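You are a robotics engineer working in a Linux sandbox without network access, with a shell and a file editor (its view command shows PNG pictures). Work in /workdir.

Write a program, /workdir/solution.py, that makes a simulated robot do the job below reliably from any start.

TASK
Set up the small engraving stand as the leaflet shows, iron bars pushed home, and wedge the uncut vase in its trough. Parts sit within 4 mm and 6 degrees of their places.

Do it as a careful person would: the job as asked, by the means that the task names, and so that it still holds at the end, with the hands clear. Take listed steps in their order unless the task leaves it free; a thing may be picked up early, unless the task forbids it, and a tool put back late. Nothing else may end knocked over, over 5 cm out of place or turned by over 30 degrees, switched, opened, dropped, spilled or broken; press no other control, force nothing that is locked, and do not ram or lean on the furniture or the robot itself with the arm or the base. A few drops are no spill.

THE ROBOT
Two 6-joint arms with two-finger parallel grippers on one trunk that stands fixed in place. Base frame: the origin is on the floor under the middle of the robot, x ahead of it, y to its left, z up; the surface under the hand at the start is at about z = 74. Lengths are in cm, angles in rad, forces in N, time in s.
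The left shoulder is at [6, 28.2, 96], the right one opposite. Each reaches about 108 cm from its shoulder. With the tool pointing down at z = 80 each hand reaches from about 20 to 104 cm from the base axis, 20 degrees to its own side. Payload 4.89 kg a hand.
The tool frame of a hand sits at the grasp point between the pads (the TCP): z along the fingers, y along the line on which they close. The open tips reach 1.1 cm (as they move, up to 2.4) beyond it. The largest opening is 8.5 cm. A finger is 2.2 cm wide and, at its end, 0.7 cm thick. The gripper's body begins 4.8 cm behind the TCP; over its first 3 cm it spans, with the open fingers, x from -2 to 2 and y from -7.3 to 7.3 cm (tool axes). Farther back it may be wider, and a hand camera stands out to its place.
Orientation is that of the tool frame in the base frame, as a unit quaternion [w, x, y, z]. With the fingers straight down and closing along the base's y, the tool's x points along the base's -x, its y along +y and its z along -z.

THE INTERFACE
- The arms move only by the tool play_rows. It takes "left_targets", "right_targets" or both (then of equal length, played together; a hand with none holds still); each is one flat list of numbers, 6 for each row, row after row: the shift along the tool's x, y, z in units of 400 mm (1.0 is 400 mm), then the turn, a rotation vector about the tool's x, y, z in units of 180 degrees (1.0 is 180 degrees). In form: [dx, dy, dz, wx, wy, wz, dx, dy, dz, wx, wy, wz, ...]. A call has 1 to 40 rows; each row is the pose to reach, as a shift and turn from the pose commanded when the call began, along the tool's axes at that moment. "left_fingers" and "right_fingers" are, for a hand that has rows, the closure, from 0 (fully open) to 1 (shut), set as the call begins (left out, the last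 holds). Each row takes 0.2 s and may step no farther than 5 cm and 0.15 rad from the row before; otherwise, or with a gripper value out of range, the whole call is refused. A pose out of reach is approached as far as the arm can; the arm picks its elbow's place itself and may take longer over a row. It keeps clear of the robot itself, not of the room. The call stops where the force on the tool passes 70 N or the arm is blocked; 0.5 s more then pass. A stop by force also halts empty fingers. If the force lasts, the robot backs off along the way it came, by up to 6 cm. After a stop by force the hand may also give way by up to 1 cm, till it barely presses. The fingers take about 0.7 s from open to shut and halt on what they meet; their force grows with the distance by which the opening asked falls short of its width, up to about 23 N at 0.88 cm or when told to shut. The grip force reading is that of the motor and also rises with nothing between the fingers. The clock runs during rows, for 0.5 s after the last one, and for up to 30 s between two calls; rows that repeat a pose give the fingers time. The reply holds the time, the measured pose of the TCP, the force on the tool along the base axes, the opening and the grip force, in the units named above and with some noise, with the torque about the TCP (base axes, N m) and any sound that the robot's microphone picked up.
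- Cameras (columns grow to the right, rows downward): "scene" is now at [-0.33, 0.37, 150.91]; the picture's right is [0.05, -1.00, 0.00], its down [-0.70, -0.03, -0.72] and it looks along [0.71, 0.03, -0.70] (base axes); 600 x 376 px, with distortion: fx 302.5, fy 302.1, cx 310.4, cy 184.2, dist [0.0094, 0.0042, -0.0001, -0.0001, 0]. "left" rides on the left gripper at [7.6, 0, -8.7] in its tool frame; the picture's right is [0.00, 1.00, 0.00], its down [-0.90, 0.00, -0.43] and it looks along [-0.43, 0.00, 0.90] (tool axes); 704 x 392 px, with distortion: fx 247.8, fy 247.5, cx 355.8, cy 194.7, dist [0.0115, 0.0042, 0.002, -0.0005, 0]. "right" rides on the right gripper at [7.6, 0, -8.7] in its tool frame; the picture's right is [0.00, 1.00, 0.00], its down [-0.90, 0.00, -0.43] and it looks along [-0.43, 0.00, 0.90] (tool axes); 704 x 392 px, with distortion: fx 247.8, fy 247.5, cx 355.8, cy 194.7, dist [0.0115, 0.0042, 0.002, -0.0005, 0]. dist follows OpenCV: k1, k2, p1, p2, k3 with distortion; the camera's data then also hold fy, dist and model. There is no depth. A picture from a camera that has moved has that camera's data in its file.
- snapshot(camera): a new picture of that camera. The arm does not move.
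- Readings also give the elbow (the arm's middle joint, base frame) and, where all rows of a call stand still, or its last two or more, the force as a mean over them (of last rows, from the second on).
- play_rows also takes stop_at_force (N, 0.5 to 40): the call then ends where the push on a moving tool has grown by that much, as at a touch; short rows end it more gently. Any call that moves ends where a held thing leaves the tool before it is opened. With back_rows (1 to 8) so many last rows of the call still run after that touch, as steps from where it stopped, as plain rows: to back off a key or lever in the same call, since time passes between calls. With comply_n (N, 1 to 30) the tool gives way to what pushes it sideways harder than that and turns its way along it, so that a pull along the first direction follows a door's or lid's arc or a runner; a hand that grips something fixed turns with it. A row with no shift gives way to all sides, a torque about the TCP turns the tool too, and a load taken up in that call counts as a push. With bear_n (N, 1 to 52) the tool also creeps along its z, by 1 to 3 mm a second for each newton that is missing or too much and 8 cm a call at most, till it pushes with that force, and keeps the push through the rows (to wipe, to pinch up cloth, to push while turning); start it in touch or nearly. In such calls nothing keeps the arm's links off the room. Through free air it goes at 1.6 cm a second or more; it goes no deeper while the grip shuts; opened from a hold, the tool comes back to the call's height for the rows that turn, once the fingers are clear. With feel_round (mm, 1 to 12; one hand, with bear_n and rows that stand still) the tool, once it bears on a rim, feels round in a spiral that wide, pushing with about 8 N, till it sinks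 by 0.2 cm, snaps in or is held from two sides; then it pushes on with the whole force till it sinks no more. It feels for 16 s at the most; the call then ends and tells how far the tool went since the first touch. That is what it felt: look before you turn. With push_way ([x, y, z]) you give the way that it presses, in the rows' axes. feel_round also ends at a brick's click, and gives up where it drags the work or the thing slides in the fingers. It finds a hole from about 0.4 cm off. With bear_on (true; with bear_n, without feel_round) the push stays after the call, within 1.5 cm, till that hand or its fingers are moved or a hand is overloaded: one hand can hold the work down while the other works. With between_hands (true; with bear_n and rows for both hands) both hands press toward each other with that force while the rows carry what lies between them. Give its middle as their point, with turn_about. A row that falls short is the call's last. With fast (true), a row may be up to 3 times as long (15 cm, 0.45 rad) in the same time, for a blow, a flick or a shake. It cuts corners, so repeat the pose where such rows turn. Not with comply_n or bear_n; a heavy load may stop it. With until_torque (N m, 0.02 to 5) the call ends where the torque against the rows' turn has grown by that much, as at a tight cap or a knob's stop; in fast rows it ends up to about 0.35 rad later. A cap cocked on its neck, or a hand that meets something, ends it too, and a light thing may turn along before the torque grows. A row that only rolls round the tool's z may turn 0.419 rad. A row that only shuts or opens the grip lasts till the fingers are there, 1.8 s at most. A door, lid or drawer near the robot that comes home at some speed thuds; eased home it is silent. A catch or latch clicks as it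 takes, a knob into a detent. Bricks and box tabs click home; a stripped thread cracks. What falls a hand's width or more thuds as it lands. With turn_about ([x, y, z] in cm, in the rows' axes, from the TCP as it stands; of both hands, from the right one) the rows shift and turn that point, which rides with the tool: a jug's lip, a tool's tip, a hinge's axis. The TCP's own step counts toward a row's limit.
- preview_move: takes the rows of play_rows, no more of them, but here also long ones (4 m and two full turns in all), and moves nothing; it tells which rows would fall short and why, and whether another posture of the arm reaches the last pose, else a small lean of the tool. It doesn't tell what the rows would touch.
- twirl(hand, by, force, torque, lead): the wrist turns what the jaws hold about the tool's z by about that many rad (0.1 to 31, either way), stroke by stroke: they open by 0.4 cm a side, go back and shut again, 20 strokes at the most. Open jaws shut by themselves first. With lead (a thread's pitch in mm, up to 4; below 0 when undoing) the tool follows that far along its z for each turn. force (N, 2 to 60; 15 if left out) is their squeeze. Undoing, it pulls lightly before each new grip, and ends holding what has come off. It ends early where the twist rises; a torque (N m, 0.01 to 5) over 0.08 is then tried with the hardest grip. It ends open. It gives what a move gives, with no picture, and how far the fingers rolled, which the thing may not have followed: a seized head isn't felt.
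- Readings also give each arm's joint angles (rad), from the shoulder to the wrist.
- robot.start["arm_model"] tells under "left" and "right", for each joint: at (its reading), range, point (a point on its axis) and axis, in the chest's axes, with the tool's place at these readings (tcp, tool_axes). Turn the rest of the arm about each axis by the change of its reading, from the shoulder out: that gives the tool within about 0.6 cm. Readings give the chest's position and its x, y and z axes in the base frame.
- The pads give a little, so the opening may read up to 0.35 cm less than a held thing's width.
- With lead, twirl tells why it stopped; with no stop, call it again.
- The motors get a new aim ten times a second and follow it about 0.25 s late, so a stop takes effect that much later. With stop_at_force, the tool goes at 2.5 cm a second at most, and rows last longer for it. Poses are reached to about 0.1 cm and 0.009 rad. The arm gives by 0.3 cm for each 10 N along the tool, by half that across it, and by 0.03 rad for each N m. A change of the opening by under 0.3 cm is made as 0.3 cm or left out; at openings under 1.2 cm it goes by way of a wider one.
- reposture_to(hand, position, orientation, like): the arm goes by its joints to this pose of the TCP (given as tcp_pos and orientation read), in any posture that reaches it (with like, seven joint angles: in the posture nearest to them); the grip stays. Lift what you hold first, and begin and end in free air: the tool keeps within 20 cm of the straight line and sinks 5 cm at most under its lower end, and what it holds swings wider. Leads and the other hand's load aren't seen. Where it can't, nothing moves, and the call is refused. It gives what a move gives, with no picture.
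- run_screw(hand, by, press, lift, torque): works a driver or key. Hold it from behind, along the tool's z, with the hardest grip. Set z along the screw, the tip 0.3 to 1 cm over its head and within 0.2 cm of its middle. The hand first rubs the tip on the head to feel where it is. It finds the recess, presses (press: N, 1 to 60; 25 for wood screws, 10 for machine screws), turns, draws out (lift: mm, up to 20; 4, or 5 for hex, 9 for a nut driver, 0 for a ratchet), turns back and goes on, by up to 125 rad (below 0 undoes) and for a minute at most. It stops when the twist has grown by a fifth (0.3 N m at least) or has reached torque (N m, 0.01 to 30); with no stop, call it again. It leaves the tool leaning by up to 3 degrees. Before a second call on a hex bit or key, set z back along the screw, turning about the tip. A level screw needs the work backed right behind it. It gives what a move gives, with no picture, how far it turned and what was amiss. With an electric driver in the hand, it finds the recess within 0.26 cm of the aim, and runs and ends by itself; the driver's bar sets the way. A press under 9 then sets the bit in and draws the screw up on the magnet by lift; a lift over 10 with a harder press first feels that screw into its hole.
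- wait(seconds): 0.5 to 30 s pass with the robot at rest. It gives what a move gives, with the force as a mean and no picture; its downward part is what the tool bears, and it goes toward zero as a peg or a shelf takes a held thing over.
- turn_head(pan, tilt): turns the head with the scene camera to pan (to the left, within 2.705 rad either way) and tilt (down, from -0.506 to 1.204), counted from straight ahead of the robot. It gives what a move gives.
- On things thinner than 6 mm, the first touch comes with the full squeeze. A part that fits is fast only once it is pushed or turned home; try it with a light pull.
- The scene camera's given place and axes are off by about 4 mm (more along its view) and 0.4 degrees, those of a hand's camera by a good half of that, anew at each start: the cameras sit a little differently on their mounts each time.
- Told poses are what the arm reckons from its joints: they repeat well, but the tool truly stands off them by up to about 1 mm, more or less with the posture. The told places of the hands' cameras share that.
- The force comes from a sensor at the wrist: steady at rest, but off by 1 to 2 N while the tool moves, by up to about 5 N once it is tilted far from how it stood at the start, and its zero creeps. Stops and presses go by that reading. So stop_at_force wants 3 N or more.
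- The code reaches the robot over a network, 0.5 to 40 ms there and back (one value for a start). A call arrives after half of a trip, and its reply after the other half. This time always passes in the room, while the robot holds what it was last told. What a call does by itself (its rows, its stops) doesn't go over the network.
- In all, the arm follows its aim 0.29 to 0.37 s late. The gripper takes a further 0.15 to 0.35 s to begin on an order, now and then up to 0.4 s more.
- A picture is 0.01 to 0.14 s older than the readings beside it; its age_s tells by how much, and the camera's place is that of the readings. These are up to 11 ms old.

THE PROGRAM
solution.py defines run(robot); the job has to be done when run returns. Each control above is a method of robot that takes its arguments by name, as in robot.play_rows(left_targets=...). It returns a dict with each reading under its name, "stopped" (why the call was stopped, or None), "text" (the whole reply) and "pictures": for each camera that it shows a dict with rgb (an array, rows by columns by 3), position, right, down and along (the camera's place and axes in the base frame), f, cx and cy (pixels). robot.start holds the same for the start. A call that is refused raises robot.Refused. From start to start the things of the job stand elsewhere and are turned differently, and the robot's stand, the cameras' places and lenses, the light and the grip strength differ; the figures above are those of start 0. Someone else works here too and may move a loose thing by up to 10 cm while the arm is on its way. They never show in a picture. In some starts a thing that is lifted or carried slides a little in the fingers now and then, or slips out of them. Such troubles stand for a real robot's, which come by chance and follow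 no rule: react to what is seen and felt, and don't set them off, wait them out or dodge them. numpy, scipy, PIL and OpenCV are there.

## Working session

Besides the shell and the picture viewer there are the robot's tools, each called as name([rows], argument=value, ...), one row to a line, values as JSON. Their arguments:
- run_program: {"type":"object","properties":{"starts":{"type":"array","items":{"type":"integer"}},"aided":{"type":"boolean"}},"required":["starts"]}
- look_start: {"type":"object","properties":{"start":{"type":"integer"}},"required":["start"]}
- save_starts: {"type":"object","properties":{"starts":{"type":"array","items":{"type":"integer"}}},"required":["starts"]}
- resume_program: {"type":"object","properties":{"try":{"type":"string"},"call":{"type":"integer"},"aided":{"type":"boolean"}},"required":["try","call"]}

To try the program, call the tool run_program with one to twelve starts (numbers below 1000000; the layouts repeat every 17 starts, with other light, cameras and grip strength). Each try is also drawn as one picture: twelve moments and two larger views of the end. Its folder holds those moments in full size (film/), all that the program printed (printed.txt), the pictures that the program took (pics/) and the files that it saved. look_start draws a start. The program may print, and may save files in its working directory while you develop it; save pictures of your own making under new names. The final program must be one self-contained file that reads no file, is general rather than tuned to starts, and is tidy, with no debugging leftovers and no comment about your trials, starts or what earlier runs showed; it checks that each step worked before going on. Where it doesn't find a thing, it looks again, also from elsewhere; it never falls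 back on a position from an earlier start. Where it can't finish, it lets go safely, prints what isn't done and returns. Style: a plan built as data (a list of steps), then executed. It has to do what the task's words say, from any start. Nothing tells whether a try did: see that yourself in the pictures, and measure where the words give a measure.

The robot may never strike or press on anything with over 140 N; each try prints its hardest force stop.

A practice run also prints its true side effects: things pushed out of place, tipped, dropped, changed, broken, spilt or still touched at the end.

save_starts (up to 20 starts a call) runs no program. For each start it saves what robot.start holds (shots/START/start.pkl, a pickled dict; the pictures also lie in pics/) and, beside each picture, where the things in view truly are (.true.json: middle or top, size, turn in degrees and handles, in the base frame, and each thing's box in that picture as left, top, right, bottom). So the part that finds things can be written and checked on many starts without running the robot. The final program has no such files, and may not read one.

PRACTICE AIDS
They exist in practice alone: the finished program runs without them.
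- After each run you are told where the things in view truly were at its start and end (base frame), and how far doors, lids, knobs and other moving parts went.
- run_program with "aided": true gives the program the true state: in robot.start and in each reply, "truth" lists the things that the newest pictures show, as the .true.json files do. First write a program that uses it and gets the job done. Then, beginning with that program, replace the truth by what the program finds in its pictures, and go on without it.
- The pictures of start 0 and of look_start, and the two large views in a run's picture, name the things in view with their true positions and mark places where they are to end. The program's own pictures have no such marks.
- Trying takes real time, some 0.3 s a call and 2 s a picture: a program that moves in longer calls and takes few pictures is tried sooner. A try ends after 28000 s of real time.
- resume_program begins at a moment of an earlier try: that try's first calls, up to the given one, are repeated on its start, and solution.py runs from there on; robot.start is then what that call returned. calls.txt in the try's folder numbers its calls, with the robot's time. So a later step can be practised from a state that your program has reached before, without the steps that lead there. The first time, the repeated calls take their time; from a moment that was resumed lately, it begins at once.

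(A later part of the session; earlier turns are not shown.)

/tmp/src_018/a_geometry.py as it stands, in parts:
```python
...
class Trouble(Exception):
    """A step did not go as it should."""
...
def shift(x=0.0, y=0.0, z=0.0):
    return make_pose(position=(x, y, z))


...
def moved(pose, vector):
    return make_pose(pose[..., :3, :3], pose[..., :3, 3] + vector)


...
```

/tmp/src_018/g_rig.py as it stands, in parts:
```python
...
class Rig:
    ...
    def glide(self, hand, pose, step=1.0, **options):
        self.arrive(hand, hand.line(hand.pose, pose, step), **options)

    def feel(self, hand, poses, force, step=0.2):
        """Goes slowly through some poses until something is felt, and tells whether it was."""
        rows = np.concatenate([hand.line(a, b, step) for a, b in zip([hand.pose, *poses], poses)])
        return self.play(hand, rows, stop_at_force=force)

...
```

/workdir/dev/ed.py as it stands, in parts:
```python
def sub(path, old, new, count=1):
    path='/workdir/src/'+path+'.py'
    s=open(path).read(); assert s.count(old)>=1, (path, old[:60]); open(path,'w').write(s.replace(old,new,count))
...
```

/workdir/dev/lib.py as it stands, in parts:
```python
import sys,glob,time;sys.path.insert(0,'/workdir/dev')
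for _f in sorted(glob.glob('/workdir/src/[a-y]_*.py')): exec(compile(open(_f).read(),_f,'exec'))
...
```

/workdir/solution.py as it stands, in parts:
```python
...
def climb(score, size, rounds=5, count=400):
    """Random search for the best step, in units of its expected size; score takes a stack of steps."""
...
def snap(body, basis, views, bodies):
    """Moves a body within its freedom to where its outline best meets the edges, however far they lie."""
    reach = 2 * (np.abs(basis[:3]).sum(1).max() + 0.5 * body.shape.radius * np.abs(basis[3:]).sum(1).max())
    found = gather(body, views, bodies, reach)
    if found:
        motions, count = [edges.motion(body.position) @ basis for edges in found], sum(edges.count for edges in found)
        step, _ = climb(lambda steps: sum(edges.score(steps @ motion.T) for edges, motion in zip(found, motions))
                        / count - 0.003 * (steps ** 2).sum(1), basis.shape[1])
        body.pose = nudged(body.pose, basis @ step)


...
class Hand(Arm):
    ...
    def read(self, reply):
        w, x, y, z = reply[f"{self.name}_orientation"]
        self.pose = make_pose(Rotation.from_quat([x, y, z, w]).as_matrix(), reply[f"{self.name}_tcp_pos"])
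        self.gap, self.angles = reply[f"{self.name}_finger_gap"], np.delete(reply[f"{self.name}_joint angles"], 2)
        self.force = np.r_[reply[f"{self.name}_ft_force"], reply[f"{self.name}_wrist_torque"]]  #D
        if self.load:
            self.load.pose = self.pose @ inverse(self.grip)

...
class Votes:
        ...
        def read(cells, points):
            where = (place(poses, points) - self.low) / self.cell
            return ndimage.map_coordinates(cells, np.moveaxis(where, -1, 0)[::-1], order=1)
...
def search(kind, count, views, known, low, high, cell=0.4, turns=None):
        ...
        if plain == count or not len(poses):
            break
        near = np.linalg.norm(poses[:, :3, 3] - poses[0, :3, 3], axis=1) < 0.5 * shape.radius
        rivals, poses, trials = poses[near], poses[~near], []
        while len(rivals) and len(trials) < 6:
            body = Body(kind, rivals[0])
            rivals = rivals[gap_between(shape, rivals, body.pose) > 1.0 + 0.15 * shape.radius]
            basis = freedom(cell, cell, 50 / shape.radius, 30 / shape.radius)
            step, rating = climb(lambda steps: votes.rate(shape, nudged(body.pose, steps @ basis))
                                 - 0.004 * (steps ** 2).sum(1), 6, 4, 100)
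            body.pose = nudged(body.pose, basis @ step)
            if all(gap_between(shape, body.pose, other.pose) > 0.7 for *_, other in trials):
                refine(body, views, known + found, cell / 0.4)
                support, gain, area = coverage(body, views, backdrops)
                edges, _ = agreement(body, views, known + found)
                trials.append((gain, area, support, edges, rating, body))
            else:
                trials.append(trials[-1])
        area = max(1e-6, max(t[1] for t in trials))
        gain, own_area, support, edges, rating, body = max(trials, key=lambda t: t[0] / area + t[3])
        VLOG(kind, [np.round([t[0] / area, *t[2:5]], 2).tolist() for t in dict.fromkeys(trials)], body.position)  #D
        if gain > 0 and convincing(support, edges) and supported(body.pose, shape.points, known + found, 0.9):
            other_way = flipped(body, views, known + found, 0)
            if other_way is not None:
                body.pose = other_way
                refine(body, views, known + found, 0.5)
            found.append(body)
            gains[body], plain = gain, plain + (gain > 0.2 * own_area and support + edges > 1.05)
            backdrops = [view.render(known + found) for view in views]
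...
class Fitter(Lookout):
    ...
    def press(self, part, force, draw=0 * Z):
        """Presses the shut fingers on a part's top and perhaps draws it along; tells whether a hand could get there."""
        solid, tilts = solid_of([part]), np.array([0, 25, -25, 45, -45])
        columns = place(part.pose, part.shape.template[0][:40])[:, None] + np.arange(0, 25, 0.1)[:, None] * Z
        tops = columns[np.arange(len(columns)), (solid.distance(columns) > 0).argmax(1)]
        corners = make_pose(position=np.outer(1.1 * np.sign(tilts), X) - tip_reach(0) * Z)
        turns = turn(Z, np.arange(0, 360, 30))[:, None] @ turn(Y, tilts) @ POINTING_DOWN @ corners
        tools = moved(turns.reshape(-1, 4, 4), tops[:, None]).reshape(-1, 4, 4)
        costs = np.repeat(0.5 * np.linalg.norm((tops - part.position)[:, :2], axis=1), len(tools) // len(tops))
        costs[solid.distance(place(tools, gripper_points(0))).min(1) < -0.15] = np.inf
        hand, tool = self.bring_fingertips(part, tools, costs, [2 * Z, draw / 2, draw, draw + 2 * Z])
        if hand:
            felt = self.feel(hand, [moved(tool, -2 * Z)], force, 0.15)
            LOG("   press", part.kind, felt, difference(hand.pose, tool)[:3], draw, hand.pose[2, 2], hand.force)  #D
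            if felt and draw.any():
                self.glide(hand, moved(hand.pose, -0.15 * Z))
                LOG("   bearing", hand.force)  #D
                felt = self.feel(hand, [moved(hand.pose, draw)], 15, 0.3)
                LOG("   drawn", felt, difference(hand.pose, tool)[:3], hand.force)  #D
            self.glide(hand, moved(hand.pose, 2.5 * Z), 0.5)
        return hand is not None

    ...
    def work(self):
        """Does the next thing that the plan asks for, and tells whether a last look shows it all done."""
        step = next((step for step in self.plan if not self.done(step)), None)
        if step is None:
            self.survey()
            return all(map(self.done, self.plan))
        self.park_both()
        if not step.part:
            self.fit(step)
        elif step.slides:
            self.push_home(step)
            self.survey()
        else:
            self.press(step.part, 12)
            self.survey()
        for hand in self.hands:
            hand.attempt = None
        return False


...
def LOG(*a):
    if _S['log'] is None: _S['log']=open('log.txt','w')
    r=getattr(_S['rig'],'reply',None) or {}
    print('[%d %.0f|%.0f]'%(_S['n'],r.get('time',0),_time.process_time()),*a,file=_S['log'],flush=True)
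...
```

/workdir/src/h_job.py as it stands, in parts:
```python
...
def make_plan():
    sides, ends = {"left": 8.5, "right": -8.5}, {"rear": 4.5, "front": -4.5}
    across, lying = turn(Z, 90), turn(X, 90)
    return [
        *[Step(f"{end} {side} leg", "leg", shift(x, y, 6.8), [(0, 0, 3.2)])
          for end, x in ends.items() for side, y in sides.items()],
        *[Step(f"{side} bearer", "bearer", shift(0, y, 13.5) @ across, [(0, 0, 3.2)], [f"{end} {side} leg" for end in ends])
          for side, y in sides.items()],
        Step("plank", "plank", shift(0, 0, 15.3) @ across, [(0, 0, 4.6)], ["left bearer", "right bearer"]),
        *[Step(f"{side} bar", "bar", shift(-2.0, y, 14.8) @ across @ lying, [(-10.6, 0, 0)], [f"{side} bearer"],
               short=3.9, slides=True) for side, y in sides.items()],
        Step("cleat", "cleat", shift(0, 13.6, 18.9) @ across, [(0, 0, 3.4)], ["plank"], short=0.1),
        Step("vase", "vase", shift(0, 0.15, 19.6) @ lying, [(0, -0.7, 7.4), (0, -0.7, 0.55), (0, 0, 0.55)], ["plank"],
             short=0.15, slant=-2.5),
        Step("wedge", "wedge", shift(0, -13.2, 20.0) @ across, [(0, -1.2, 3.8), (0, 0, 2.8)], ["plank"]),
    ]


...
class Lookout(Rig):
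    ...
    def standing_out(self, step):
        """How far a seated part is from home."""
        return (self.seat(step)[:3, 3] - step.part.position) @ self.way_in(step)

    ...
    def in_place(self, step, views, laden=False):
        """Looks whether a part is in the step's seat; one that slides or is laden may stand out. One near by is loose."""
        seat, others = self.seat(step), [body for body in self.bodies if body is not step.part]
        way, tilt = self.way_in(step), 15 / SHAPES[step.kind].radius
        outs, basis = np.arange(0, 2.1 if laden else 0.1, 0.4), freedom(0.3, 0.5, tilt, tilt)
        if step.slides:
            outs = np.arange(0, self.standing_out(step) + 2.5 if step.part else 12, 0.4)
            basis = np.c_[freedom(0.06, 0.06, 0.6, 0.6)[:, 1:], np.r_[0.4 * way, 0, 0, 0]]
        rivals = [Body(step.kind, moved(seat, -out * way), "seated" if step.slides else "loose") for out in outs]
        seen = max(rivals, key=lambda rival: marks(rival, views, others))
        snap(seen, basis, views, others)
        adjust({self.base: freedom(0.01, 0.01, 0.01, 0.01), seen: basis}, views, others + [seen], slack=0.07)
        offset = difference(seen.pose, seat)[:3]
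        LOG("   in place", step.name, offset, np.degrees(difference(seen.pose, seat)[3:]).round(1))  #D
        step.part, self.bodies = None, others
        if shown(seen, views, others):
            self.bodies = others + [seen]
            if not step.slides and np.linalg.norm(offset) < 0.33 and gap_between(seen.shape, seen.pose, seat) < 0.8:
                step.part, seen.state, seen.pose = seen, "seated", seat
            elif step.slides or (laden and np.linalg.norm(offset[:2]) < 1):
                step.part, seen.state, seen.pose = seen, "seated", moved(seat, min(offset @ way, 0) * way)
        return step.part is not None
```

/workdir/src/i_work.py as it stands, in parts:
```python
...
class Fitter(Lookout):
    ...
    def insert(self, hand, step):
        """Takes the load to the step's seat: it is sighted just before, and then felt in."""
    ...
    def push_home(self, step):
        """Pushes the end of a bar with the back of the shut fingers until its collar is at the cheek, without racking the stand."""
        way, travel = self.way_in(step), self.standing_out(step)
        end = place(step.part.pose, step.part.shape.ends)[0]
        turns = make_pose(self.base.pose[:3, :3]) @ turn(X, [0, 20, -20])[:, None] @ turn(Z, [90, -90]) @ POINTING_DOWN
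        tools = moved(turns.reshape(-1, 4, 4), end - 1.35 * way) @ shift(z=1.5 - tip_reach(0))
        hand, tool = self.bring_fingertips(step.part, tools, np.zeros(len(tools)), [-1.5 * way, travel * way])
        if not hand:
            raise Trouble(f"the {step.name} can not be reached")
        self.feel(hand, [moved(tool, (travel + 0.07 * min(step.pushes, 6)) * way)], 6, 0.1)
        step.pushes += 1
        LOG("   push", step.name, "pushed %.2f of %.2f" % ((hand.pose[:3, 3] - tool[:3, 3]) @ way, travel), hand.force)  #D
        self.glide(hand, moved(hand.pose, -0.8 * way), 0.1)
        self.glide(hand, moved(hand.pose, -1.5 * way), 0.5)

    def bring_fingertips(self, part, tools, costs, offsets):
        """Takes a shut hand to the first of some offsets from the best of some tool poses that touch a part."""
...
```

```bash
cd /workdir && cat > /tmp/e.py <<'E'
import sys;sys.path.insert(0,'/workdir/dev')
from ed import *
sub('h_job','shift(0, -13.2, 20.0)','shift(0, -13.25, 20.0)')
sub('h_job','''            outs = np.arange(0, self.standing_out(step) + 2.5 if step.part else 12, 0.4)
''','''            least = max(self.standing_out(step) - 1.2, 0) if step.part and not step.pushes else 0
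            outs = np.arange(least, self.standing_out(step) + 2.5 if step.part else 12, 0.4)
''')
sub('i_work','''        hand, tool = self.bring_fingertips(step.part, tools, np.zeros(len(tools)), [-1.5 * way, travel * way])
        if not hand:
            raise Trouble(f"the {step.name} can not be reached")
        self.feel(hand, [moved(tool, (travel + 0.07 * min(step.pushes, 6)) * way)], 6, 0.1)
        step.pushes += 1
''','''        offsets = [2.8 * Z - 1.5 * way, -1.5 * way, (travel + 0.07 * min(step.pushes, 6)) * way]
        hand, tool = self.bring_fingertips(step.part, tools, np.zeros(len(tools)), offsets)
        if not hand:
            raise Trouble(f"the {step.name} can not be reached")
        step.pushes += 1
        if self.feel(hand, [moved(tool, offsets[1])], 5, 0.3):
            return self.glide(hand, moved(tool, offsets[0]), 0.5)
        self.feel(hand, [moved(tool, offsets[2])], 6, 0.1)
''')
sub('i_work','''Pushes the end of a bar with the back of the shut fingers until its collar is at the cheek, without racking the stand.''','''Pushes a bar with the back of the shut fingers until its collar is at the cheek, without racking the stand.''')
E
python /tmp/e.py
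cat src/a_geometry.py src/d_arms.py
```

```text
"""Sets up the small engraving stand as its leaflet shows and wedges the uncut vase in the trough.

The parts are found by matching their shapes to pictures from the hand cameras.
Grips and paths are planned against what was found, and every step is checked by eye and by touch.
Lengths are in cm, forces in N, and a pose is a 4 x 4 matrix in the base frame.
"""
import contextlib
import itertools
from dataclasses import dataclass
from functools import cache, cached_property

import cv2
import numpy as np
from scipy import ndimage
from scipy.spatial.transform import Rotation

TABLE = 74.0
X, Y, Z = np.eye(3)


class Trouble(Exception):
    """A step did not go as it should."""


# ---------------------------------------------------------------- poses


def make_pose(rotation=np.eye(3), position=(0, 0, 0)):
    rotation, position = np.asarray(rotation, float), np.asarray(position, float)
    pose = np.zeros(np.broadcast_shapes(rotation.shape[:-2], position.shape[:-1]) + (4, 4))
    pose[..., :3, :3], pose[..., :3, 3], pose[..., 3, 3] = rotation, position, 1
    return pose


def shift(x=0.0, y=0.0, z=0.0):
    return make_pose(position=(x, y, z))


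def spin(axis, radians):
    """Rotation matrices about one axis, for one angle or an array of them."""
    radians = np.asarray(radians, float)[..., None, None]
    cross = np.cross(np.eye(3), axis)
    return np.eye(3) + np.sin(radians) * cross + (1 - np.cos(radians)) * (cross @ cross)


def turn(axis, degrees):
    return make_pose(spin(axis, np.radians(degrees)))


def inverse(pose):
    return np.linalg.inv(pose)


def place(pose, points):
    """Points of a frame in its parent's axes; a stack of poses gives a stack of point sets."""
    return points @ np.swapaxes(pose[..., :3, :3], -1, -2) + pose[..., None, :3, 3]


def moved(pose, vector):
    return make_pose(pose[..., :3, :3], pose[..., :3, 3] + vector)


def nudged(pose, step):
    """The pose shifted by step[:3] and turned about its origin by step[3:], in the parent's axes."""
    return make_pose(Rotation.from_rotvec(step[..., 3:]).as_matrix() @ pose[:3, :3], pose[:3, 3] + step[..., :3])


def difference(pose, origin):
    """The step that nudges origin into pose."""
    rotation = Rotation.from_matrix(pose[:3, :3] @ origin[:3, :3].T).as_rotvec()
    return np.r_[pose[:3, 3] - origin[:3, 3], rotation]


def apart(a, b):
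    """Distance and angle in degrees between two poses."""
    step = difference(a, b)
    return np.linalg.norm(step[:3]), np.degrees(np.linalg.norm(step[3:]))


def unit(vectors):
    return vectors / np.maximum(np.linalg.norm(vectors, axis=-1, keepdims=True), 1e-9)


def dot(a, b):
    return (a * b).sum(-1)


def grid(*axes):
    return np.stack(np.meshgrid(*axes, indexing="ij"), -1)


BALL = 1.08 * unit(np.array([corner for corner in itertools.product((-1, 0, 1), repeat=3) if any(corner)], float))


def spread(points, count):
    """Some of the points, each as far as can be from those before it."""
    distance, chosen = np.linalg.norm(points - points.mean(0), axis=1), []
    for _ in range(count):
        chosen.append(points[distance.argmax()])
        distance = np.minimum(distance if len(chosen) > 1 else np.inf, np.linalg.norm(points - chosen[-1], axis=1))
    return np.array(chosen)


def climb(score, size, rounds=5, count=400):
    """Random search for the best step, in units of its expected size; score takes a stack of steps."""
    rng, best = np.random.default_rng(0), np.zeros((1, size))
    for width in 0.55 ** np.arange(rounds):
        steps = np.r_[best, best[rng.integers(len(best), size=count)] + width * rng.normal(size=(count, size))]
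        scores = score(steps)
        best = steps[np.argsort(-scores)[:5]]
    return best[0], scores.max()


# ---------------------------------------------------------------- blocks

FACES = [(0, 1, 2, 3), (4, 5, 6, 7), (0, 1, 5, 4), (3, 2, 6, 7), (0, 3, 7, 4), (1, 2, 6, 5)]
EDGES = [(sorted(set(FACES[f]) & set(FACES[g])), f, g)
         for f, g in itertools.combinations(range(6), 2) if f // 2 != g // 2]


def block(x, y, z, top_x=None, top_y=None):
    """The corners of a box, tapered if its top differs. A range is (low, high) or a half width."""
    def level(xs, ys, height):
        (x0, x1), (y0, y1) = [r if isinstance(r, tuple) else (-r, r) for r in (xs, ys)]
        return [(x0, y0, height), (x1, y0, height), (x1, y1, height), (x0, y1, height)]
    return np.array(level(x, y, z[0]) + level(top_x or x, top_y or y, z[1]), float)


def surface_points(blocks, spacing):
    """Points all over the faces of some blocks."""
    points = []
    for a, b, c, d in np.reshape(np.array(blocks)[:, FACES], (-1, 4, 3)):
        along, across = [int(np.linalg.norm(corner - a) / spacing) + 2 for corner in (b, d)]
        points.append(np.linspace(np.linspace(a, b, along), np.linspace(d, c, along), across).reshape(-1, 3))
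    return np.unique(np.concatenate(points).round(3), axis=0)


class Solid:
    """A union of blocks."""

    def __init__(self, corners):
        self.corners = np.reshape(corners, (-1, 8, 3)).astype(float)
        faces = self.corners[:, FACES]
        normals = unit(np.cross(faces[:, :, 2] - faces[:, :, 0], faces[:, :, 3] - faces[:, :, 1]))
        middles = faces.mean(2)
        self.normals = normals * np.sign(dot(normals, middles - self.corners.mean(1)[:, None]))[..., None]
        self.offsets = dot(self.normals, middles)
        self.low, self.high = self.corners.min(1), self.corners.max(1)

    def distance(self, points, reach=3.0):
        """How far each point is from the solid (negative inside), up to reach."""
        flat = points.reshape(-1, 3).T.copy()
        result = np.full(flat.shape[1], float(reach))
        low, high = self.low - reach, self.high + reach
        for i in np.flatnonzero((low < flat.max(1, initial=-1e9)).all(1) & (high > flat.min(1, initial=1e9)).all(1)):
            near = np.flatnonzero((flat[1] > low[i, 1]) & (flat[1] < high[i, 1]) & (flat[2] < high[i, 2]))
            heights = self.normals[i] @ flat[:, near] - self.offsets[i][:, None]
            slabs = np.maximum(heights[::2], heights[1::2])
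            outside = np.sqrt((np.maximum(slabs, 0) ** 2).sum(0))
            result[near] = np.minimum(result[near], outside + np.minimum(slabs.max(0), 0))
        return result.reshape(points.shape[:-1])

    def hides(self, points, eye, swell=0.0):
        """Whether the solid, grown by swell, is in the way from each point to the eye."""
        hidden = np.zeros(len(points), bool)
        if not len(points):
            return hidden
        low, high = np.minimum(points.min(0), eye) - 1, np.maximum(points.max(0), eye) + 1
        for i in np.flatnonzero((self.low < high).all(1) & (self.high > low).all(1)):
            start = self.normals[i] @ points.T - self.offsets[i][:, None] - swell
            end = (self.normals[i] @ eye - self.offsets[i] - swell)[:, None]
            crossing = start / np.where(start == end, 1e-9, start - end)
            enter = np.where(start > 0, np.where(end > 0, 2, crossing), 0).max(0)
            leave = np.where((start <= 0) & (end > 0), crossing, 1).min(0)
            hidden |= enter < leave
        return hidden


# ---------------------------------------------------------------- the arms

POINTING_DOWN = turn(Y, 180)
PALM = [block(2.0, 3.75, (-7.7, -4.8), top_y=2.6), block((-5.9, -3.0), 1.6, (-12.3, -8.2))]
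HAND_BALLS = np.array([(0, 0, -9.5, 4.3), (0, 0, -13.5, 4.5), (0, 0, -18, 4.6), (8, 0, -9.5, 2.4), (5, 0, -11, 2.2)])
FINGER_BALLS = np.array([(0, side * y, z, radius) for side in (1, -1) for y, z, radius in ((3.5, -5, 3.6), (2.5, 0, 3))])


def tip_reach(gap):
    """How far the finger tips stand beyond the TCP at an opening."""
    return np.sqrt(5.714 ** 2 - (3.758 - (8.5 - gap) / 2) ** 2) - 3.205


def finger_blocks(gap):
    """Pads, fingers, knuckles and links of the gripper, in the tool frame."""
    pad, tip = gap / 2, tip_reach(gap)
    side = [block(1.1, (pad, pad + 1.35), (tip - 0.7, tip), top_y=(pad, pad + 0.7)),
            block(1.1, (pad, pad + 1.35), (tip - 3.0, tip - 0.7)),
            block(1.6, (pad, pad + 3.2), (tip - 4.2, tip - 3.0), 1.1, (pad, pad + 1.35)),
            block(1.9, (1.0, 7.3), (-9.1, tip - 4.2), 1.6, (pad, pad + 3.2))]
    return side + [corners * (1, -1, 1) for corners in side]


@cache
def gripper_points(gap):
    blocks = finger_blocks(gap)
    return np.r_[surface_points(blocks[:2] + blocks[4:6], 1.0), surface_points(blocks[2:4] + blocks[6:] + PALM, 2.0)]


def place_balls(poses, balls):
    centres = place(poses, balls[:, :3])
    return np.concatenate([centres, np.broadcast_to(balls[:, 3:], centres.shape[:-1] + (1,))], -1)


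def ball_gap(first, second):
    """The least distance between two sets of balls."""
    first, second = first[..., :, None, :], second[..., None, :, :]
    return (np.linalg.norm(first[..., :3] - second[..., :3], axis=-1) - first[..., 3] - second[..., 3]).min((-1, -2))


class Arm:
    """The build of one six-joint arm. Poses and joint angles may come in stacks."""

    def __init__(self, name, start):
        model = start["arm_model"][name]
        points, axes = np.array(model["point"]), np.array(model["axis"])
        self.name, self.sense = name, np.sign(axes[0, 2])
        self.limits = np.delete(model["range"], 2, 0) + (0.1, -0.1)
        self.limits[2, 0], self.limits[4] = 0.3, np.radians((25, 155))
        self.shoulder = np.array(start["chest position"]) + (*points[0, :2], points[1, 2])
        self.upper = np.linalg.norm(np.cross(points[3] - points[1], axes[1]))
        self.fore = np.linalg.norm(np.cross(points[4] - points[3], axes[1]))
        self.offset = (points[5] - points[0]) @ axes[1]
        self.wrist = abs((points[6] - points[5]) @ axes[5])
        self.hand = abs((model["tcp"] - points[5]) @ axes[6])

    def orientation(self, joints):
        swing, lift, bend, pitch, lean, roll = np.moveaxis(joints, -1, 0)
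        return (spin(Z, self.sense * swing) @ spin(Y, lift + bend - pitch)
                @ spin(X, self.sense * (np.pi / 2 - lean)) @ spin(Z, -self.sense * roll) @ POINTING_DOWN[:3, :3])

    def joints(self, poses):
        """Joint angles, elbow up, for tool poses; not a number where the arm does not reach."""
        wrist = poses[..., :3, 3] - self.hand * poses[..., :3, 2] - self.shoulder
        span = np.maximum(np.hypot(wrist[..., 0], wrist[..., 1]), 20)
        swing = np.arctan2(wrist[..., 1], wrist[..., 0]) - np.arcsin(self.offset / span)
        tool = spin(Z, -swing) @ poses[..., :3, :3]
        pitch = np.arctan2(-tool[..., 0, 2], -tool[..., 2, 2])
        lean = np.arcsin(np.clip(tool[..., 1, 2], -1, 1))
        out = np.sqrt(span ** 2 - self.offset ** 2) - self.wrist * np.cos(pitch)
        up = wrist[..., 2] + self.wrist * np.sin(pitch)
        cosine = (out ** 2 + up ** 2 - self.upper ** 2 - self.fore ** 2) / (2 * self.upper * self.fore)
        bend = np.arccos(np.clip(cosine, -1, 1))
        lift = np.arctan2(out, up) - np.arctan2(self.fore * np.sin(bend), self.upper + self.fore * cosine)
        rest = spin(X, -lean) @ spin(Y, -pitch) @ tool @ POINTING_DOWN[:3, :3]
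        roll = np.arctan2(rest[..., 1, 0], rest[..., 0, 0])
        joints = np.stack([self.sense * swing, lift, bend, lift + bend - pitch,
                           np.pi / 2 - self.sense * lean, -self.sense * roll], -1)
        within = ((joints > self.limits[:, 0]) & (joints < self.limits[:, 1])).all(-1) & (span > 25)
        return np.where(within[..., None], joints, np.nan)

    def balls(self, joints):
        """The links from the shoulder to the wrist as balls (x, y, z, radius)."""
        frame = spin(Z, self.sense * joints[..., 0])
        def pointing(angle):
            return frame[..., 0] * np.sin(angle)[..., None] + frame[..., 2] * np.cos(angle)[..., None]
        inward = self.offset * frame[..., 1]
        elbow = self.shoulder + self.upper * pointing(joints[..., 1])
        first = elbow + self.fore * pointing(joints[..., 1] + joints[..., 2])
        last = first + inward + self.wrist * pointing(joints[..., 1] + joints[..., 2] - joints[..., 3] + np.pi / 2)
        links = [(self.shoulder + inward, elbow + inward, 6, 7.0), (elbow, first, 7, 6.0),
                 (first, first + inward, 3, 6.5), (first + inward, last, 2, 6.5)]
        centres = np.concatenate([np.linspace(a, b, count, axis=-2) for a, b, count, _ in links], -2)
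        radii = np.concatenate([[radius] * count for _, _, count, radius in links])
        return np.concatenate([centres, np.broadcast_to(radii[:, None], centres.shape[:-1] + (1,))], -1)

    def sweep(self, poses):
        """The balls of the arm, the wrist and the fingers in all those of some tool poses that it reaches."""
        balls = np.concatenate([self.balls(self.joints(poses)), place_balls(poses, np.r_[HAND_BALLS, FINGER_BALLS])], -2)
        return balls[~np.isnan(balls).any(-1)]

    def line(self, start, end, step, straight=True):
        """Rows from one pose to another. The wrist turns as its joints would, and the TCP goes straight or as they would."""
        a, b = self.joints(start), self.joints(end)
        distance, angle = apart(start, end)
        known, count = not np.isnan(a + b).any(), int(max(distance / step, angle / 7.5)) + 1
        while True:
            shares = np.arange(count + 1)[:, None] / count
            rows, joints = nudged(start, shares * difference(end, start)), a + shares * (b - a)
            if known and (angle > 20 or not straight):
                rows[:, :3, :3] = self.orientation(joints)
            if known and not straight:
                rows[:, :3, 3] = self.balls(joints)[:, -1, :3] + self.hand * rows[:, :3, 2]
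            steps = inverse(rows[:-1]) @ rows[1:]
            if (Rotation.from_matrix(steps[:, :3, :3]).magnitude().max() < 0.135
                    and np.linalg.norm(steps[:, :3, 3], axis=1).max() < 1.01 * step):
                return rows[1:]
            count += 1 + count // 4


class Hand(Arm):
    """An arm with its gripper, its camera and its latest readings. The grip is the tool's pose in its load's frame."""

    def __init__(self, name, start):
        super().__init__(name, start)
        self.camera, self.load, self.width = Camera(name), None, None
        self.grip = self.planned_grip = None
        self.attempt, self.failures = None, []
        self.read(start)
        self.camera_place = inverse(self.pose) @ camera_pose(start["pictures"][name])
        self.rest = shift(34, 42 if name == "left" else -38, 114) @ POINTING_DOWN

    def read(self, reply):
        w, x, y, z = reply[f"{self.name}_orientation"]
        self.pose = make_pose(Rotation.from_quat([x, y, z, w]).as_matrix(), reply[f"{self.name}_tcp_pos"])
        self.gap, self.angles = reply[f"{self.name}_finger_gap"], np.delete(reply[f"{self.name}_joint angles"], 2)
        self.force = np.r_[reply[f"{self.name}_ft_force"], reply[f"{self.name}_wrist_torque"]]  #D
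        if self.load:
            self.load.pose = self.pose @ inverse(self.grip)

    def centred_load(self):
        """The load's pose, with only such slip from the planned grip as flat pads allow."""
        slip = difference(inverse(self.planned_grip) @ self.grip, np.eye(4)) * (1, 0, 1, 0, 1, 0)
        return self.pose @ inverse(self.planned_grip @ nudged(np.eye(4), slip))

    def load_points(self):
        """Points on the load in the tool's frame, if there is one."""
        return place(inverse(self.grip), self.load.shape.points) if self.load else None

    def gripper(self):
        """The blocks of the gripper as it stands."""
        return place(self.pose, np.array(finger_blocks(self.gap) + PALM))

    def bulk(self):
        """The balls of the arm and the wrist as they stand."""
        return np.r_[self.balls(self.angles), place_balls(self.pose, HAND_BALLS)]
```

```bash
cd /workdir && cat src/f_planning.py
```

```text
# ---------------------------------------------------------------- planning

# The table, the wall, the partition and the show vases, as they stand about the fixed base board.
FURNITURE = np.array([block((-22, 50), (-65, 160), (-10, -0.25)), block((-150, 60), (-90, -68), (-40, 150)),
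                      block((47, 70), 160, (-40, 150)), block((32, 48), (47, 110), (0, 42))])
LEAFLET_FOLD = block((-9.6, 9.7), 21, (0, 26.5), top_x=(-0.2, 0.5))
CLUTTER = block((30, 130), 100, (TABLE, TABLE + 12))
BACK_OFF = 7.0
DEPTHS = (-0.4, 0.5, 1.0, 1.8)

# For each kind of part: the axis that the fingers close along, the width there, the middles of the grips, and a penalty.
GRIPS = {
    "leg": [(axis, 2.8, [(0, 0, 2.4), (0, 0, 1.0), (0, 0, -0.5)], 0) for axis in (X, Y)],
    "bearer": [(X, 3.2, [(0, 0, -1.3)], 0), (X, 3.2, [(0, 4.5, 0.5), (0, -4.5, 0.5)], 2),
               (Z, 5.4, [(0, 4.7, 0), (0, -4.7, 0)], 2)],
    "plank": [(Y, 5.6, [(0, 0, 0.7)], 0), (Y, 5.6, [(2.5, 0, 0.7), (-2.5, 0, 0.7)], 1.5), (Z, 4.2, [(0, 0, 0)], 1)],
    "bar": [(spin(Z, roll) @ X, 1.0, [(0, 0, -2.3)], abs(roll)) for roll in (0, 0.2, -0.2, 0.4, -0.4)]
           + [(X, 1.0, [(0, 0, -5.8), (0, 0, 0.5), (0, 0, 3.5)], 2), (X, 1.0, [(0, 0, -7.5), (0, 0, 6.5)], 5)],
    "cleat": [(X, 2.4, [(0, 0, 1.0), (0, 0, 2.1)], 0), (Y, 4.8, [(0, 0, 1.0), (0, 0, 2.1)], 0.3)],
    "wedge": [(Y, 2.8, [(-0.2, 0, 1.0), (-0.1, 0, 2.2), (0, 0, 3.0), (0, 0, 3.7)], 0),
              (unit(X - Z / 14), 2.7, [(-0.15, 0, 2.2), (-0.05, 0, 3.6)], 3)],
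    "vase": [(spin(Z, roll) @ X, 5.0, [(0, 0, -2.2)], abs(roll)) for roll in (0, 0.35, -0.35)] + [(X, 5.6, [(0, 0, 1.0)], 5)],
}


@cache
def grips_of(kind):
    """The tool's poses in a part's frame that grip it, with their widths and with costs for a poor hold."""
    shape, tools, widths, costs = SHAPES[kind], [], [], []
    for axis, width, middles, penalty in GRIPS[kind]:
        side = unit(np.cross(axis, Z if abs(axis[2]) < 0.5 else X))
        frames = np.concatenate([make_pose(np.c_[side, sign * axis, np.cross(side, sign * axis)]) @ turn(Y, np.arange(0, 360, 10))
                                 for sign in (1, -1)])
        poses = np.concatenate([moved(frames, middle) @ shift(z=depth - tip_reach(width)) for middle in middles for depth in DEPTHS])
        shallow = isinstance(shape, Lathed) * np.tile(np.repeat(1.5 / np.abs(DEPTHS), len(frames)), len(middles))
        pads = grid(np.linspace(-0.9, 0.9, 4), [-width / 2, width / 2], tip_reach(width) - np.arange(0.1, 3.7, 0.25))
        touching = shape.solid.distance(place(poses, pads.swapaxes(0, 1).reshape(-1, 3))) < 0.1
        area = touching.reshape(len(poses), 2, -1).sum(2).min(1) * 0.55 * 0.25
        points = gripper_points(width + 1)
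        free = np.minimum(shape.solid.distance(place(poses, points)).min(1) - 0.35,
                          (shape.solid.distance(place(poses, HAND_BALLS[:, :3]), 6) - HAND_BALLS[:, 3]).min(1) - 0.8)
        good = (free > 0) & (area > 0.9)
        tools, widths = tools + [poses[good]], widths + [np.full(good.sum(), width)]
        costs.append(penalty + 5 / area[good] + shallow[good])
    tools, widths, costs = map(np.concatenate, (tools, widths, costs))
    return tools, widths, costs - costs.min()


def tightness(clearance):
    return np.where(clearance > 0.25, 0.6 / (np.abs(clearance) + 0.1), np.inf)


class Space:
    """What a hand has to keep clear of: some blocks, and the other arm as balls."""

    def __init__(self, hand, blocks, other_arm):
        self.hand, self.solid, self.other_arm = hand, Solid(blocks), other_arm

    def cluttered(self):
        """This space without the layer above the table in which a loose thing may stand."""
        return Space(self.hand, np.r_[self.solid.corners, [CLUTTER]], self.other_arm)

    def clearance(self, tools, gaps, load=None):
        """How far the arm, the hand and the points of its load stay from it all, in each of some tool poses."""
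        joints, result = self.hand.joints(tools), np.full(len(tools), -9.0)
        gaps = np.broadcast_to(np.round(gaps, 1), len(tools))
        for gap in np.unique(gaps):
            rows = np.flatnonzero((gaps == gap) & ~np.isnan(joints[:, 0]))
            links, wrist = self.hand.balls(joints[rows]), place_balls(tools[rows], HAND_BALLS)
            balls, fingers = np.concatenate([links[:, 3:], wrist], 1), place_balls(tools[rows], FINGER_BALLS)
            points = gripper_points(gap) if load is None else np.r_[gripper_points(gap), load]
            result[rows] = np.min([(self.solid.distance(balls[..., :3], 11) - balls[..., 3]).min(1) - 0.5,
                                   self.solid.distance(place(tools[rows], points)).min(1),
                                   ball_gap(np.concatenate([balls, fingers], 1), self.other_arm),
                                   10 * (ball_gap(np.concatenate([wrist[:, 3:], fingers], 1), links[:, :13]) + 1.5)], 0)
        return result

    def awkwardness(self, tools):
        """A cost for tool poses that lean, that bring joints near their limits, or that are like one that failed."""
        joints = self.hand.joints(tools)
        margins = np.minimum(joints - self.hand.limits[:, 0], self.hand.limits[:, 1] - joints)
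        lean = np.arccos(np.clip(-tools[:, 2, 2], -1, 1))
        across = np.maximum(-np.sign(self.hand.shoulder[1]) * tools[:, 1, 3], 0)
        cost = 2 * np.exp(-margins / 0.15).sum(1) + 1.5 * lean ** 2 + 0.0015 * across ** 2
        for failed in self.hand.failures:
            cost += 3 * (np.abs(tools - failed) < (0.4, 0.4, 0.4, 2.5)).all((1, 2))
        return np.where(np.isnan(cost) | (lean > 1.65), np.inf, cost)

    def sweep(self, tools, stages, allowed):
        """The least clearance over stages, each a function from tool poses and their indices to poses and openings."""
        result = np.where(allowed, 3.0, -9.0)
        for stage in stages:
            rows = np.flatnonzero(result > 0.25)
            result[rows] = np.minimum(result[rows], self.clearance(*stage(tools[rows], rows)))
        return result

    def taking(self, tools, widths):
        """The cost of gripping something in each of some tool poses, and the opening to come with."""
        cost, choices = self.awkwardness(tools), []
        closed = self.sweep(tools, [lambda poses, rows: (poses, widths[rows])], cost < np.inf)
        for spare in (1.0, 0.5):
            gaps = np.minimum(widths + 2 * spare, 8.5)
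            stages = [lambda poses, rows, back=back: (poses @ shift(z=-back), gaps[rows]) for back in (0, 2, 4.5, BACK_OFF)]
            choices.append(tightness(np.minimum(closed, self.sweep(tools, stages, closed > 0.25))) + 0.5 / spare)
        return cost + np.min(choices, 0), np.minimum(widths + np.where(np.argmin(choices, 0), 1, 2), 8.5)

    def putting(self, tools, widths, lead):
        """The cost of bringing something along the offsets in lead to each of some tool poses, and of letting go."""
        cost = self.awkwardness(tools)
        stages = [lambda poses, rows, back=back: (poses @ shift(z=-back), widths[rows] + 1) for back in (0, 3, BACK_OFF)]
        stages += [lambda poses, rows, offset=offset: (moved(poses, offset), widths[rows]) for offset in lead]
        return cost + tightness(self.sweep(tools, stages, cost < np.inf) - 0.1)

    def ways_up(self, pose, gap, load=None):
        """Rows that rise from a pose without nearing anything, each to a height from which the hand may travel."""
        inward, ways, free = unit((self.hand.shoulder - pose[:3, 3]) * (1, 1, 0)), [], self.cluttered()
        for penalty, direction in ((0, Z), (6, Z + 0.6 * inward), (8, Z - pose[:3, 2]), (12, inward)):
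            rows = moved(pose, np.arange(0, 42, 2.0)[:, None] * unit(direction))
            clearance = self.clearance(rows, gap, load)
            safe = np.minimum.accumulate(clearance[1:]) > min(0.6, clearance[0] - 0.15)
            tops = np.flatnonzero(np.r_[True, safe] & (free.clearance(rows, gap, load) > 2))
            ways += [(2 * top + penalty, rows[:top + 1]) for top in tops[::2]]
        return ways

    def way_out(self):
        """A pose near the hand's with more room, and nearer its rest, that it gets to without nearing anything."""
        lengths = np.arange(9)
        ways = moved(self.hand.pose, BALL[:, None] * lengths[:, None]).reshape(-1, 4, 4)
        near, far = [space.clearance(ways, self.hand.gap, self.hand.load_points()).reshape(len(BALL), -1)
                     for space in (self, self.cluttered())]
        safe = np.minimum.accumulate(near, 1) > min(0.6, near[0, 0] - 0.15)
        merit = np.where(safe, near + far - 0.02 * lengths, -np.inf).ravel()
        return ways[np.argmax(merit - 0.05 * np.linalg.norm(ways[:, :3, 3] - self.hand.rest[:3, 3], axis=1))]

    def route(self, end, gap, load=None, step=4.0):
        """Rows up from where the hand is, and rows on across and down to a pose, as low as is safe; None if there are none."""
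        free, ups, downs = self.cluttered(), self.ways_up(self.hand.pose, self.hand.gap, load), self.ways_up(end, gap, load)
        pairs = sorted(itertools.product(ups, downs), key=lambda pair: pair[0][0] + pair[1][0])
        pairs = [pairs[i] for i in np.unique(np.geomspace(1, len(pairs), 40).astype(int)) - 1] if pairs else []
        middle = moved(self.hand.rest, (14, -0.4 * self.hand.rest[1, 3], 0))
        for vias, straight in itertools.product(([], [middle]), (True, False)):
            for (_, up), (_, down) in pairs:
                corners = [up[-1], *vias, down[-1]]
                across = np.concatenate([self.hand.line(a, b, step, straight) for a, b in zip(corners, corners[1:])])
                if all(free.clearance(across, width, load).min() > 1.9 for width in {gap, self.hand.gap}):
                    return up[1:], np.concatenate([across, down[-1:], down[::-1]])
        return None

    def first_clear(self, tools, costs):
        """Those of some tool poses that stand well clear of everything, cheapest first."""
        order, free = np.argsort(costs)[:np.isfinite(costs).sum()], self.cluttered()
        for i in range(0, len(order), 150):
            rows = order[i:i + 150]
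            for row in rows[free.clearance(tools[rows], self.hand.gap) > 2.5]:
                yield costs[row], tools[row]

    def vantages(self, points, screens, worth):
        """Tool poses from which the hand's camera sees some points past screens; worth rates the directions."""
        middle = points.mean(0)
        reach = max(21, 8 + 1.4 * np.linalg.norm(points - middle, axis=1).max())
        frames = (turn(Z, np.arange(0, 360, 20))[:, None] @ turn(Y, [115, 130, 145, 165])).reshape(-1, 4, 4)
        frames = np.concatenate([moved(frames, middle) @ shift(z=-distance) for distance in (reach, reach + 7)])
        seen = np.array([~screens.hides(points + 0.3 * unit(eye - points), eye) for eye in frames[:, :3, 3]])
        merit = worth(frames[:, :3, 2]) * reach / np.linalg.norm(frames[:, :3, 3] - middle, axis=1)
        aims = (turn(Z, np.arange(0, 360, 45))[:, None] @ turn(Y, [0, 25, -25]) @ turn(X, -15)).reshape(-1, 4, 4)
        cameras = frames[:, None] @ aims
        local = place(inverse(cameras), points)
        framed = (np.abs(local[..., 0]) < 1.15 * local[..., 2]) & (np.abs(local[..., 1] / local[..., 2] + 0.28) < 0.42)
        merit = ((framed & seen[:, None]).mean(2) * merit[:, None]).ravel()
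        tools = cameras.reshape(-1, 4, 4) @ inverse(self.hand.camera_place)
        return self.first_clear(tools, np.where(merit > 0.15 * merit.max(), 0.3 * self.awkwardness(tools) - 6 * merit, np.inf))


@dataclass
class Move:
    """A way to take a part, seen as one of its twins, to a goal."""
    cost: float = np.inf
    hand: Hand = None
    part: Body = None
    twin: np.ndarray = None
    grip: np.ndarray = None
    width: float = None
    opening: float = None
    goal: np.ndarray = None


def cheapest(moves):
    return min(moves, key=lambda move: move.cost, default=Move())


def goal_costs(space, kind, goal, lead):
    """The cost of each grip on a kind of part for putting it at a goal."""
    grips, widths, costs = grips_of(kind)
    return costs + space.putting(goal @ grips, widths, lead)


def best_move(space, part, goal, lead, costs, batch=250):
    """The cheapest move of a part to a goal, given what each grip costs there."""
    grips, widths, _ = grips_of(part.kind)
    twin, grip = grid(range(len(part.shape.twins)), np.flatnonzero(costs < np.inf)).reshape(-1, 2).T.astype(int)
    tools = part.pose @ part.shape.twins[twin] @ grips[grip]
    guess = costs[grip] + space.awkwardness(tools)
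    order, best = np.argsort(guess)[:np.isfinite(guess).sum()], Move()
    for rows in np.split(order, range(batch, len(order), batch)):
        if not len(rows) or guess[rows[0]] + 0.7 > best.cost:
            break
        taking, openings = space.taking(tools[rows], widths[grip[rows]])
        totals = taking + costs[grip[rows]]
        for i in np.argsort(totals)[:min(8, np.sum(totals < best.cost))]:
            tool, chosen = tools[rows[i]], grip[rows[i]]
            load = place(inverse(grips[chosen]), part.shape.points)
            if (space.ways_up(tool, widths[chosen], load) and space.ways_up(tool @ shift(z=-BACK_OFF), openings[i])
                    and space.ways_up(moved(goal, lead[0]) @ grips[chosen], widths[chosen], load)):
                best = Move(totals[i], space.hand, part, part.shape.twins[twin[rows[i]]], grips[chosen], widths[chosen],
                            openings[i], goal)
                break
    return best
```

```bash
cd /workdir && cat > /tmp/e.py <<'E'
import sys;sys.path.insert(0,'/workdir/dev')
from ed import *
sub('i_work','''            self.press(step.part, 12)
''','''            any(self.press(upper.part, 12) for upper in self.plan if upper.part and step.name in (upper.name, *upper.on))
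''')
sub('i_work','''                felt = self.feel(hand, [moved(hand.pose, draw)], 15, 0.3)
                LOG("   drawn", felt, ''','''                self.feel(hand, [moved(hand.pose, draw)], 15, 0.3)
                LOG("   drawn", ''')
sub('e_finding','''            step, rating = climb(''','''            step, _ = climb(''')
sub('e_finding','''trials.append((gain, area, support, edges, rating, body))''','''trials.append((gain, area, support, edges, body))''')
sub('e_finding','''gain, own_area, support, edges, rating, body = max''','''gain, own_area, support, edges, body = max''')
sub('e_finding','*t[2:5]]','*t[2:4]]')
E
python /tmp/e.py; cat > dev/lint.py <<'E'
import ast,sys,re,collections
src=open('/workdir/solution.py').read(); tree=ast.parse(src)
for i,l in enumerate(src.split('\n'),1):
    if len(l)>int(sys.argv[1] if len(sys.argv)>1 else 125): print('long',i,len(l),l.strip()[:50])
for f in ast.walk(tree):
    if isinstance(f,ast.FunctionDef):
        st={n.id for n in ast.walk(f) if isinstance(n,ast.Name) and isinstance(n.ctx,ast.Store)}|{a.arg for a in f.args.args}
        ld={n.id for n in ast.walk(f) if isinstance(n,ast.Name) and isinstance(n.ctx,ast.Load)}
        if st-ld-{'_','self'}: print('unused in',f.name,st-ld-{'_','self'})
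words=collections.Counter(re.findall(r'[A-Za-z_]\w*',src))
defs=[n.name for n in ast.walk(tree) if isinstance(n,(ast.FunctionDef,ast.ClassDef))]+[t.id for n in tree.body if isinstance(n,ast.Assign) for t in ast.walk(n.targets[0]) if isinstance(t,ast.Name)]
print('unused defs',[d for d in defs if words[d]<2])
at=collections.defaultdict(set)
for n in ast.walk(tree):
    if isinstance(n,ast.Attribute): at[n.attr].add(type(n.ctx).__name__)
print('attrs never read',[a for a,c in at.items() if c=={'Store'}])
E
python dev/build.py final; python dev/lint.py 125; grep -n "#" solution.py | grep -v "# -----" | cut -c1-170; sed -n 1,122p src/b_shapes.py | head -5; cat dev/build.py
```

```text
2019 lines
long 206 145 inside, outside = spread(points[distance < max(-0.
long 322 126 rests=(-Z, -X), twins=[turn(Z, a) @ turn(X, b) for
long 334 129 (13.6, 0, 2.1, Z, 1.05), (8.5, 0, -2.1, -Z, 0.5), 
long 363 126 "floor": Shape(of("iron", [block((-50, -21.8), 80,
long 509 126 planes = (solid.normals[i] @ local[:3, :3] @ np.li
long 511 128 slopes = planes[:, 0] * columns.astype(np.float32)
long 512 132 meets = (solid.offsets[i] - solid.normals[i] @ loc
long 597 127 self.fitting = np.where(self.contour[:, None], 0.1
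long 888 127 distance = plane[2, 0] * np.arange(self.size[0]) +
long 986 142 if rays[0] @ body.pose[:3, :3] @ normal > 0.35 and
long 1038 126 poses = poses[(taken.distance(place(poses, shape.t
long 1091 126 "vase": [(spin(Z, roll) @ X, 5.0, [(0, 0, -2.2)], 
long 1101 130 frames = np.concatenate([make_pose(np.c_[side, sig
long 1103 133 poses = np.concatenate([moved(frames, middle) @ sh
long 1205 127 """Rows up from where the hand is, and rows on acr
long 1240 127 return self.first_clear(tools, np.where(merit > 0.
long 1310 128 blocks = [place(self.base.pose, FURNITURE) if self
long 1505 129 choices += [(cost, hand, tool) for cost, tool in i
long 1559 130 views = self.round_views([(self.base.position + (x
long 1565 136 freedoms = {body: freedom(0.5, 0.02, 0.05, 5) if b
long 1855 130 covering = [part for part in self.loose() if solid
unused defs ['run']
attrs never read []
372:# Mean and spread of log brightness, log red/green and log green/blue, all relative to the table.
387:# What else a material may look like, by gloss, grain, print or shadow.
1072:# The table, the wall, the partition and the show vases, as they stand about the fixed base board.
1080:# For each kind of part: the axis that the fingers close along, the width there, the middles of the grips, and a penalty.
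1456:# Places of a hand camera over the table, about the base board, with the headings of the hand.


# ---------------------------------------------------------------- shapes


import sys,glob,re
s=''.join(open(f).read() for f in sorted(glob.glob('/workdir/src/[a-y]_*.py')))
if 'final' in sys.argv: s=''.join(l for l in s.splitlines(True) if not l.rstrip().endswith('#D'))
else:
    s+='\n'+open('/workdir/dev/hooks.py').read()
    for f in sys.argv[1:]: s+='\n'+open(f).read()
open('/workdir/solution.py','w').write(s); compile(s,'solution.py','exec'); print(len(s.splitlines()),'lines')
```

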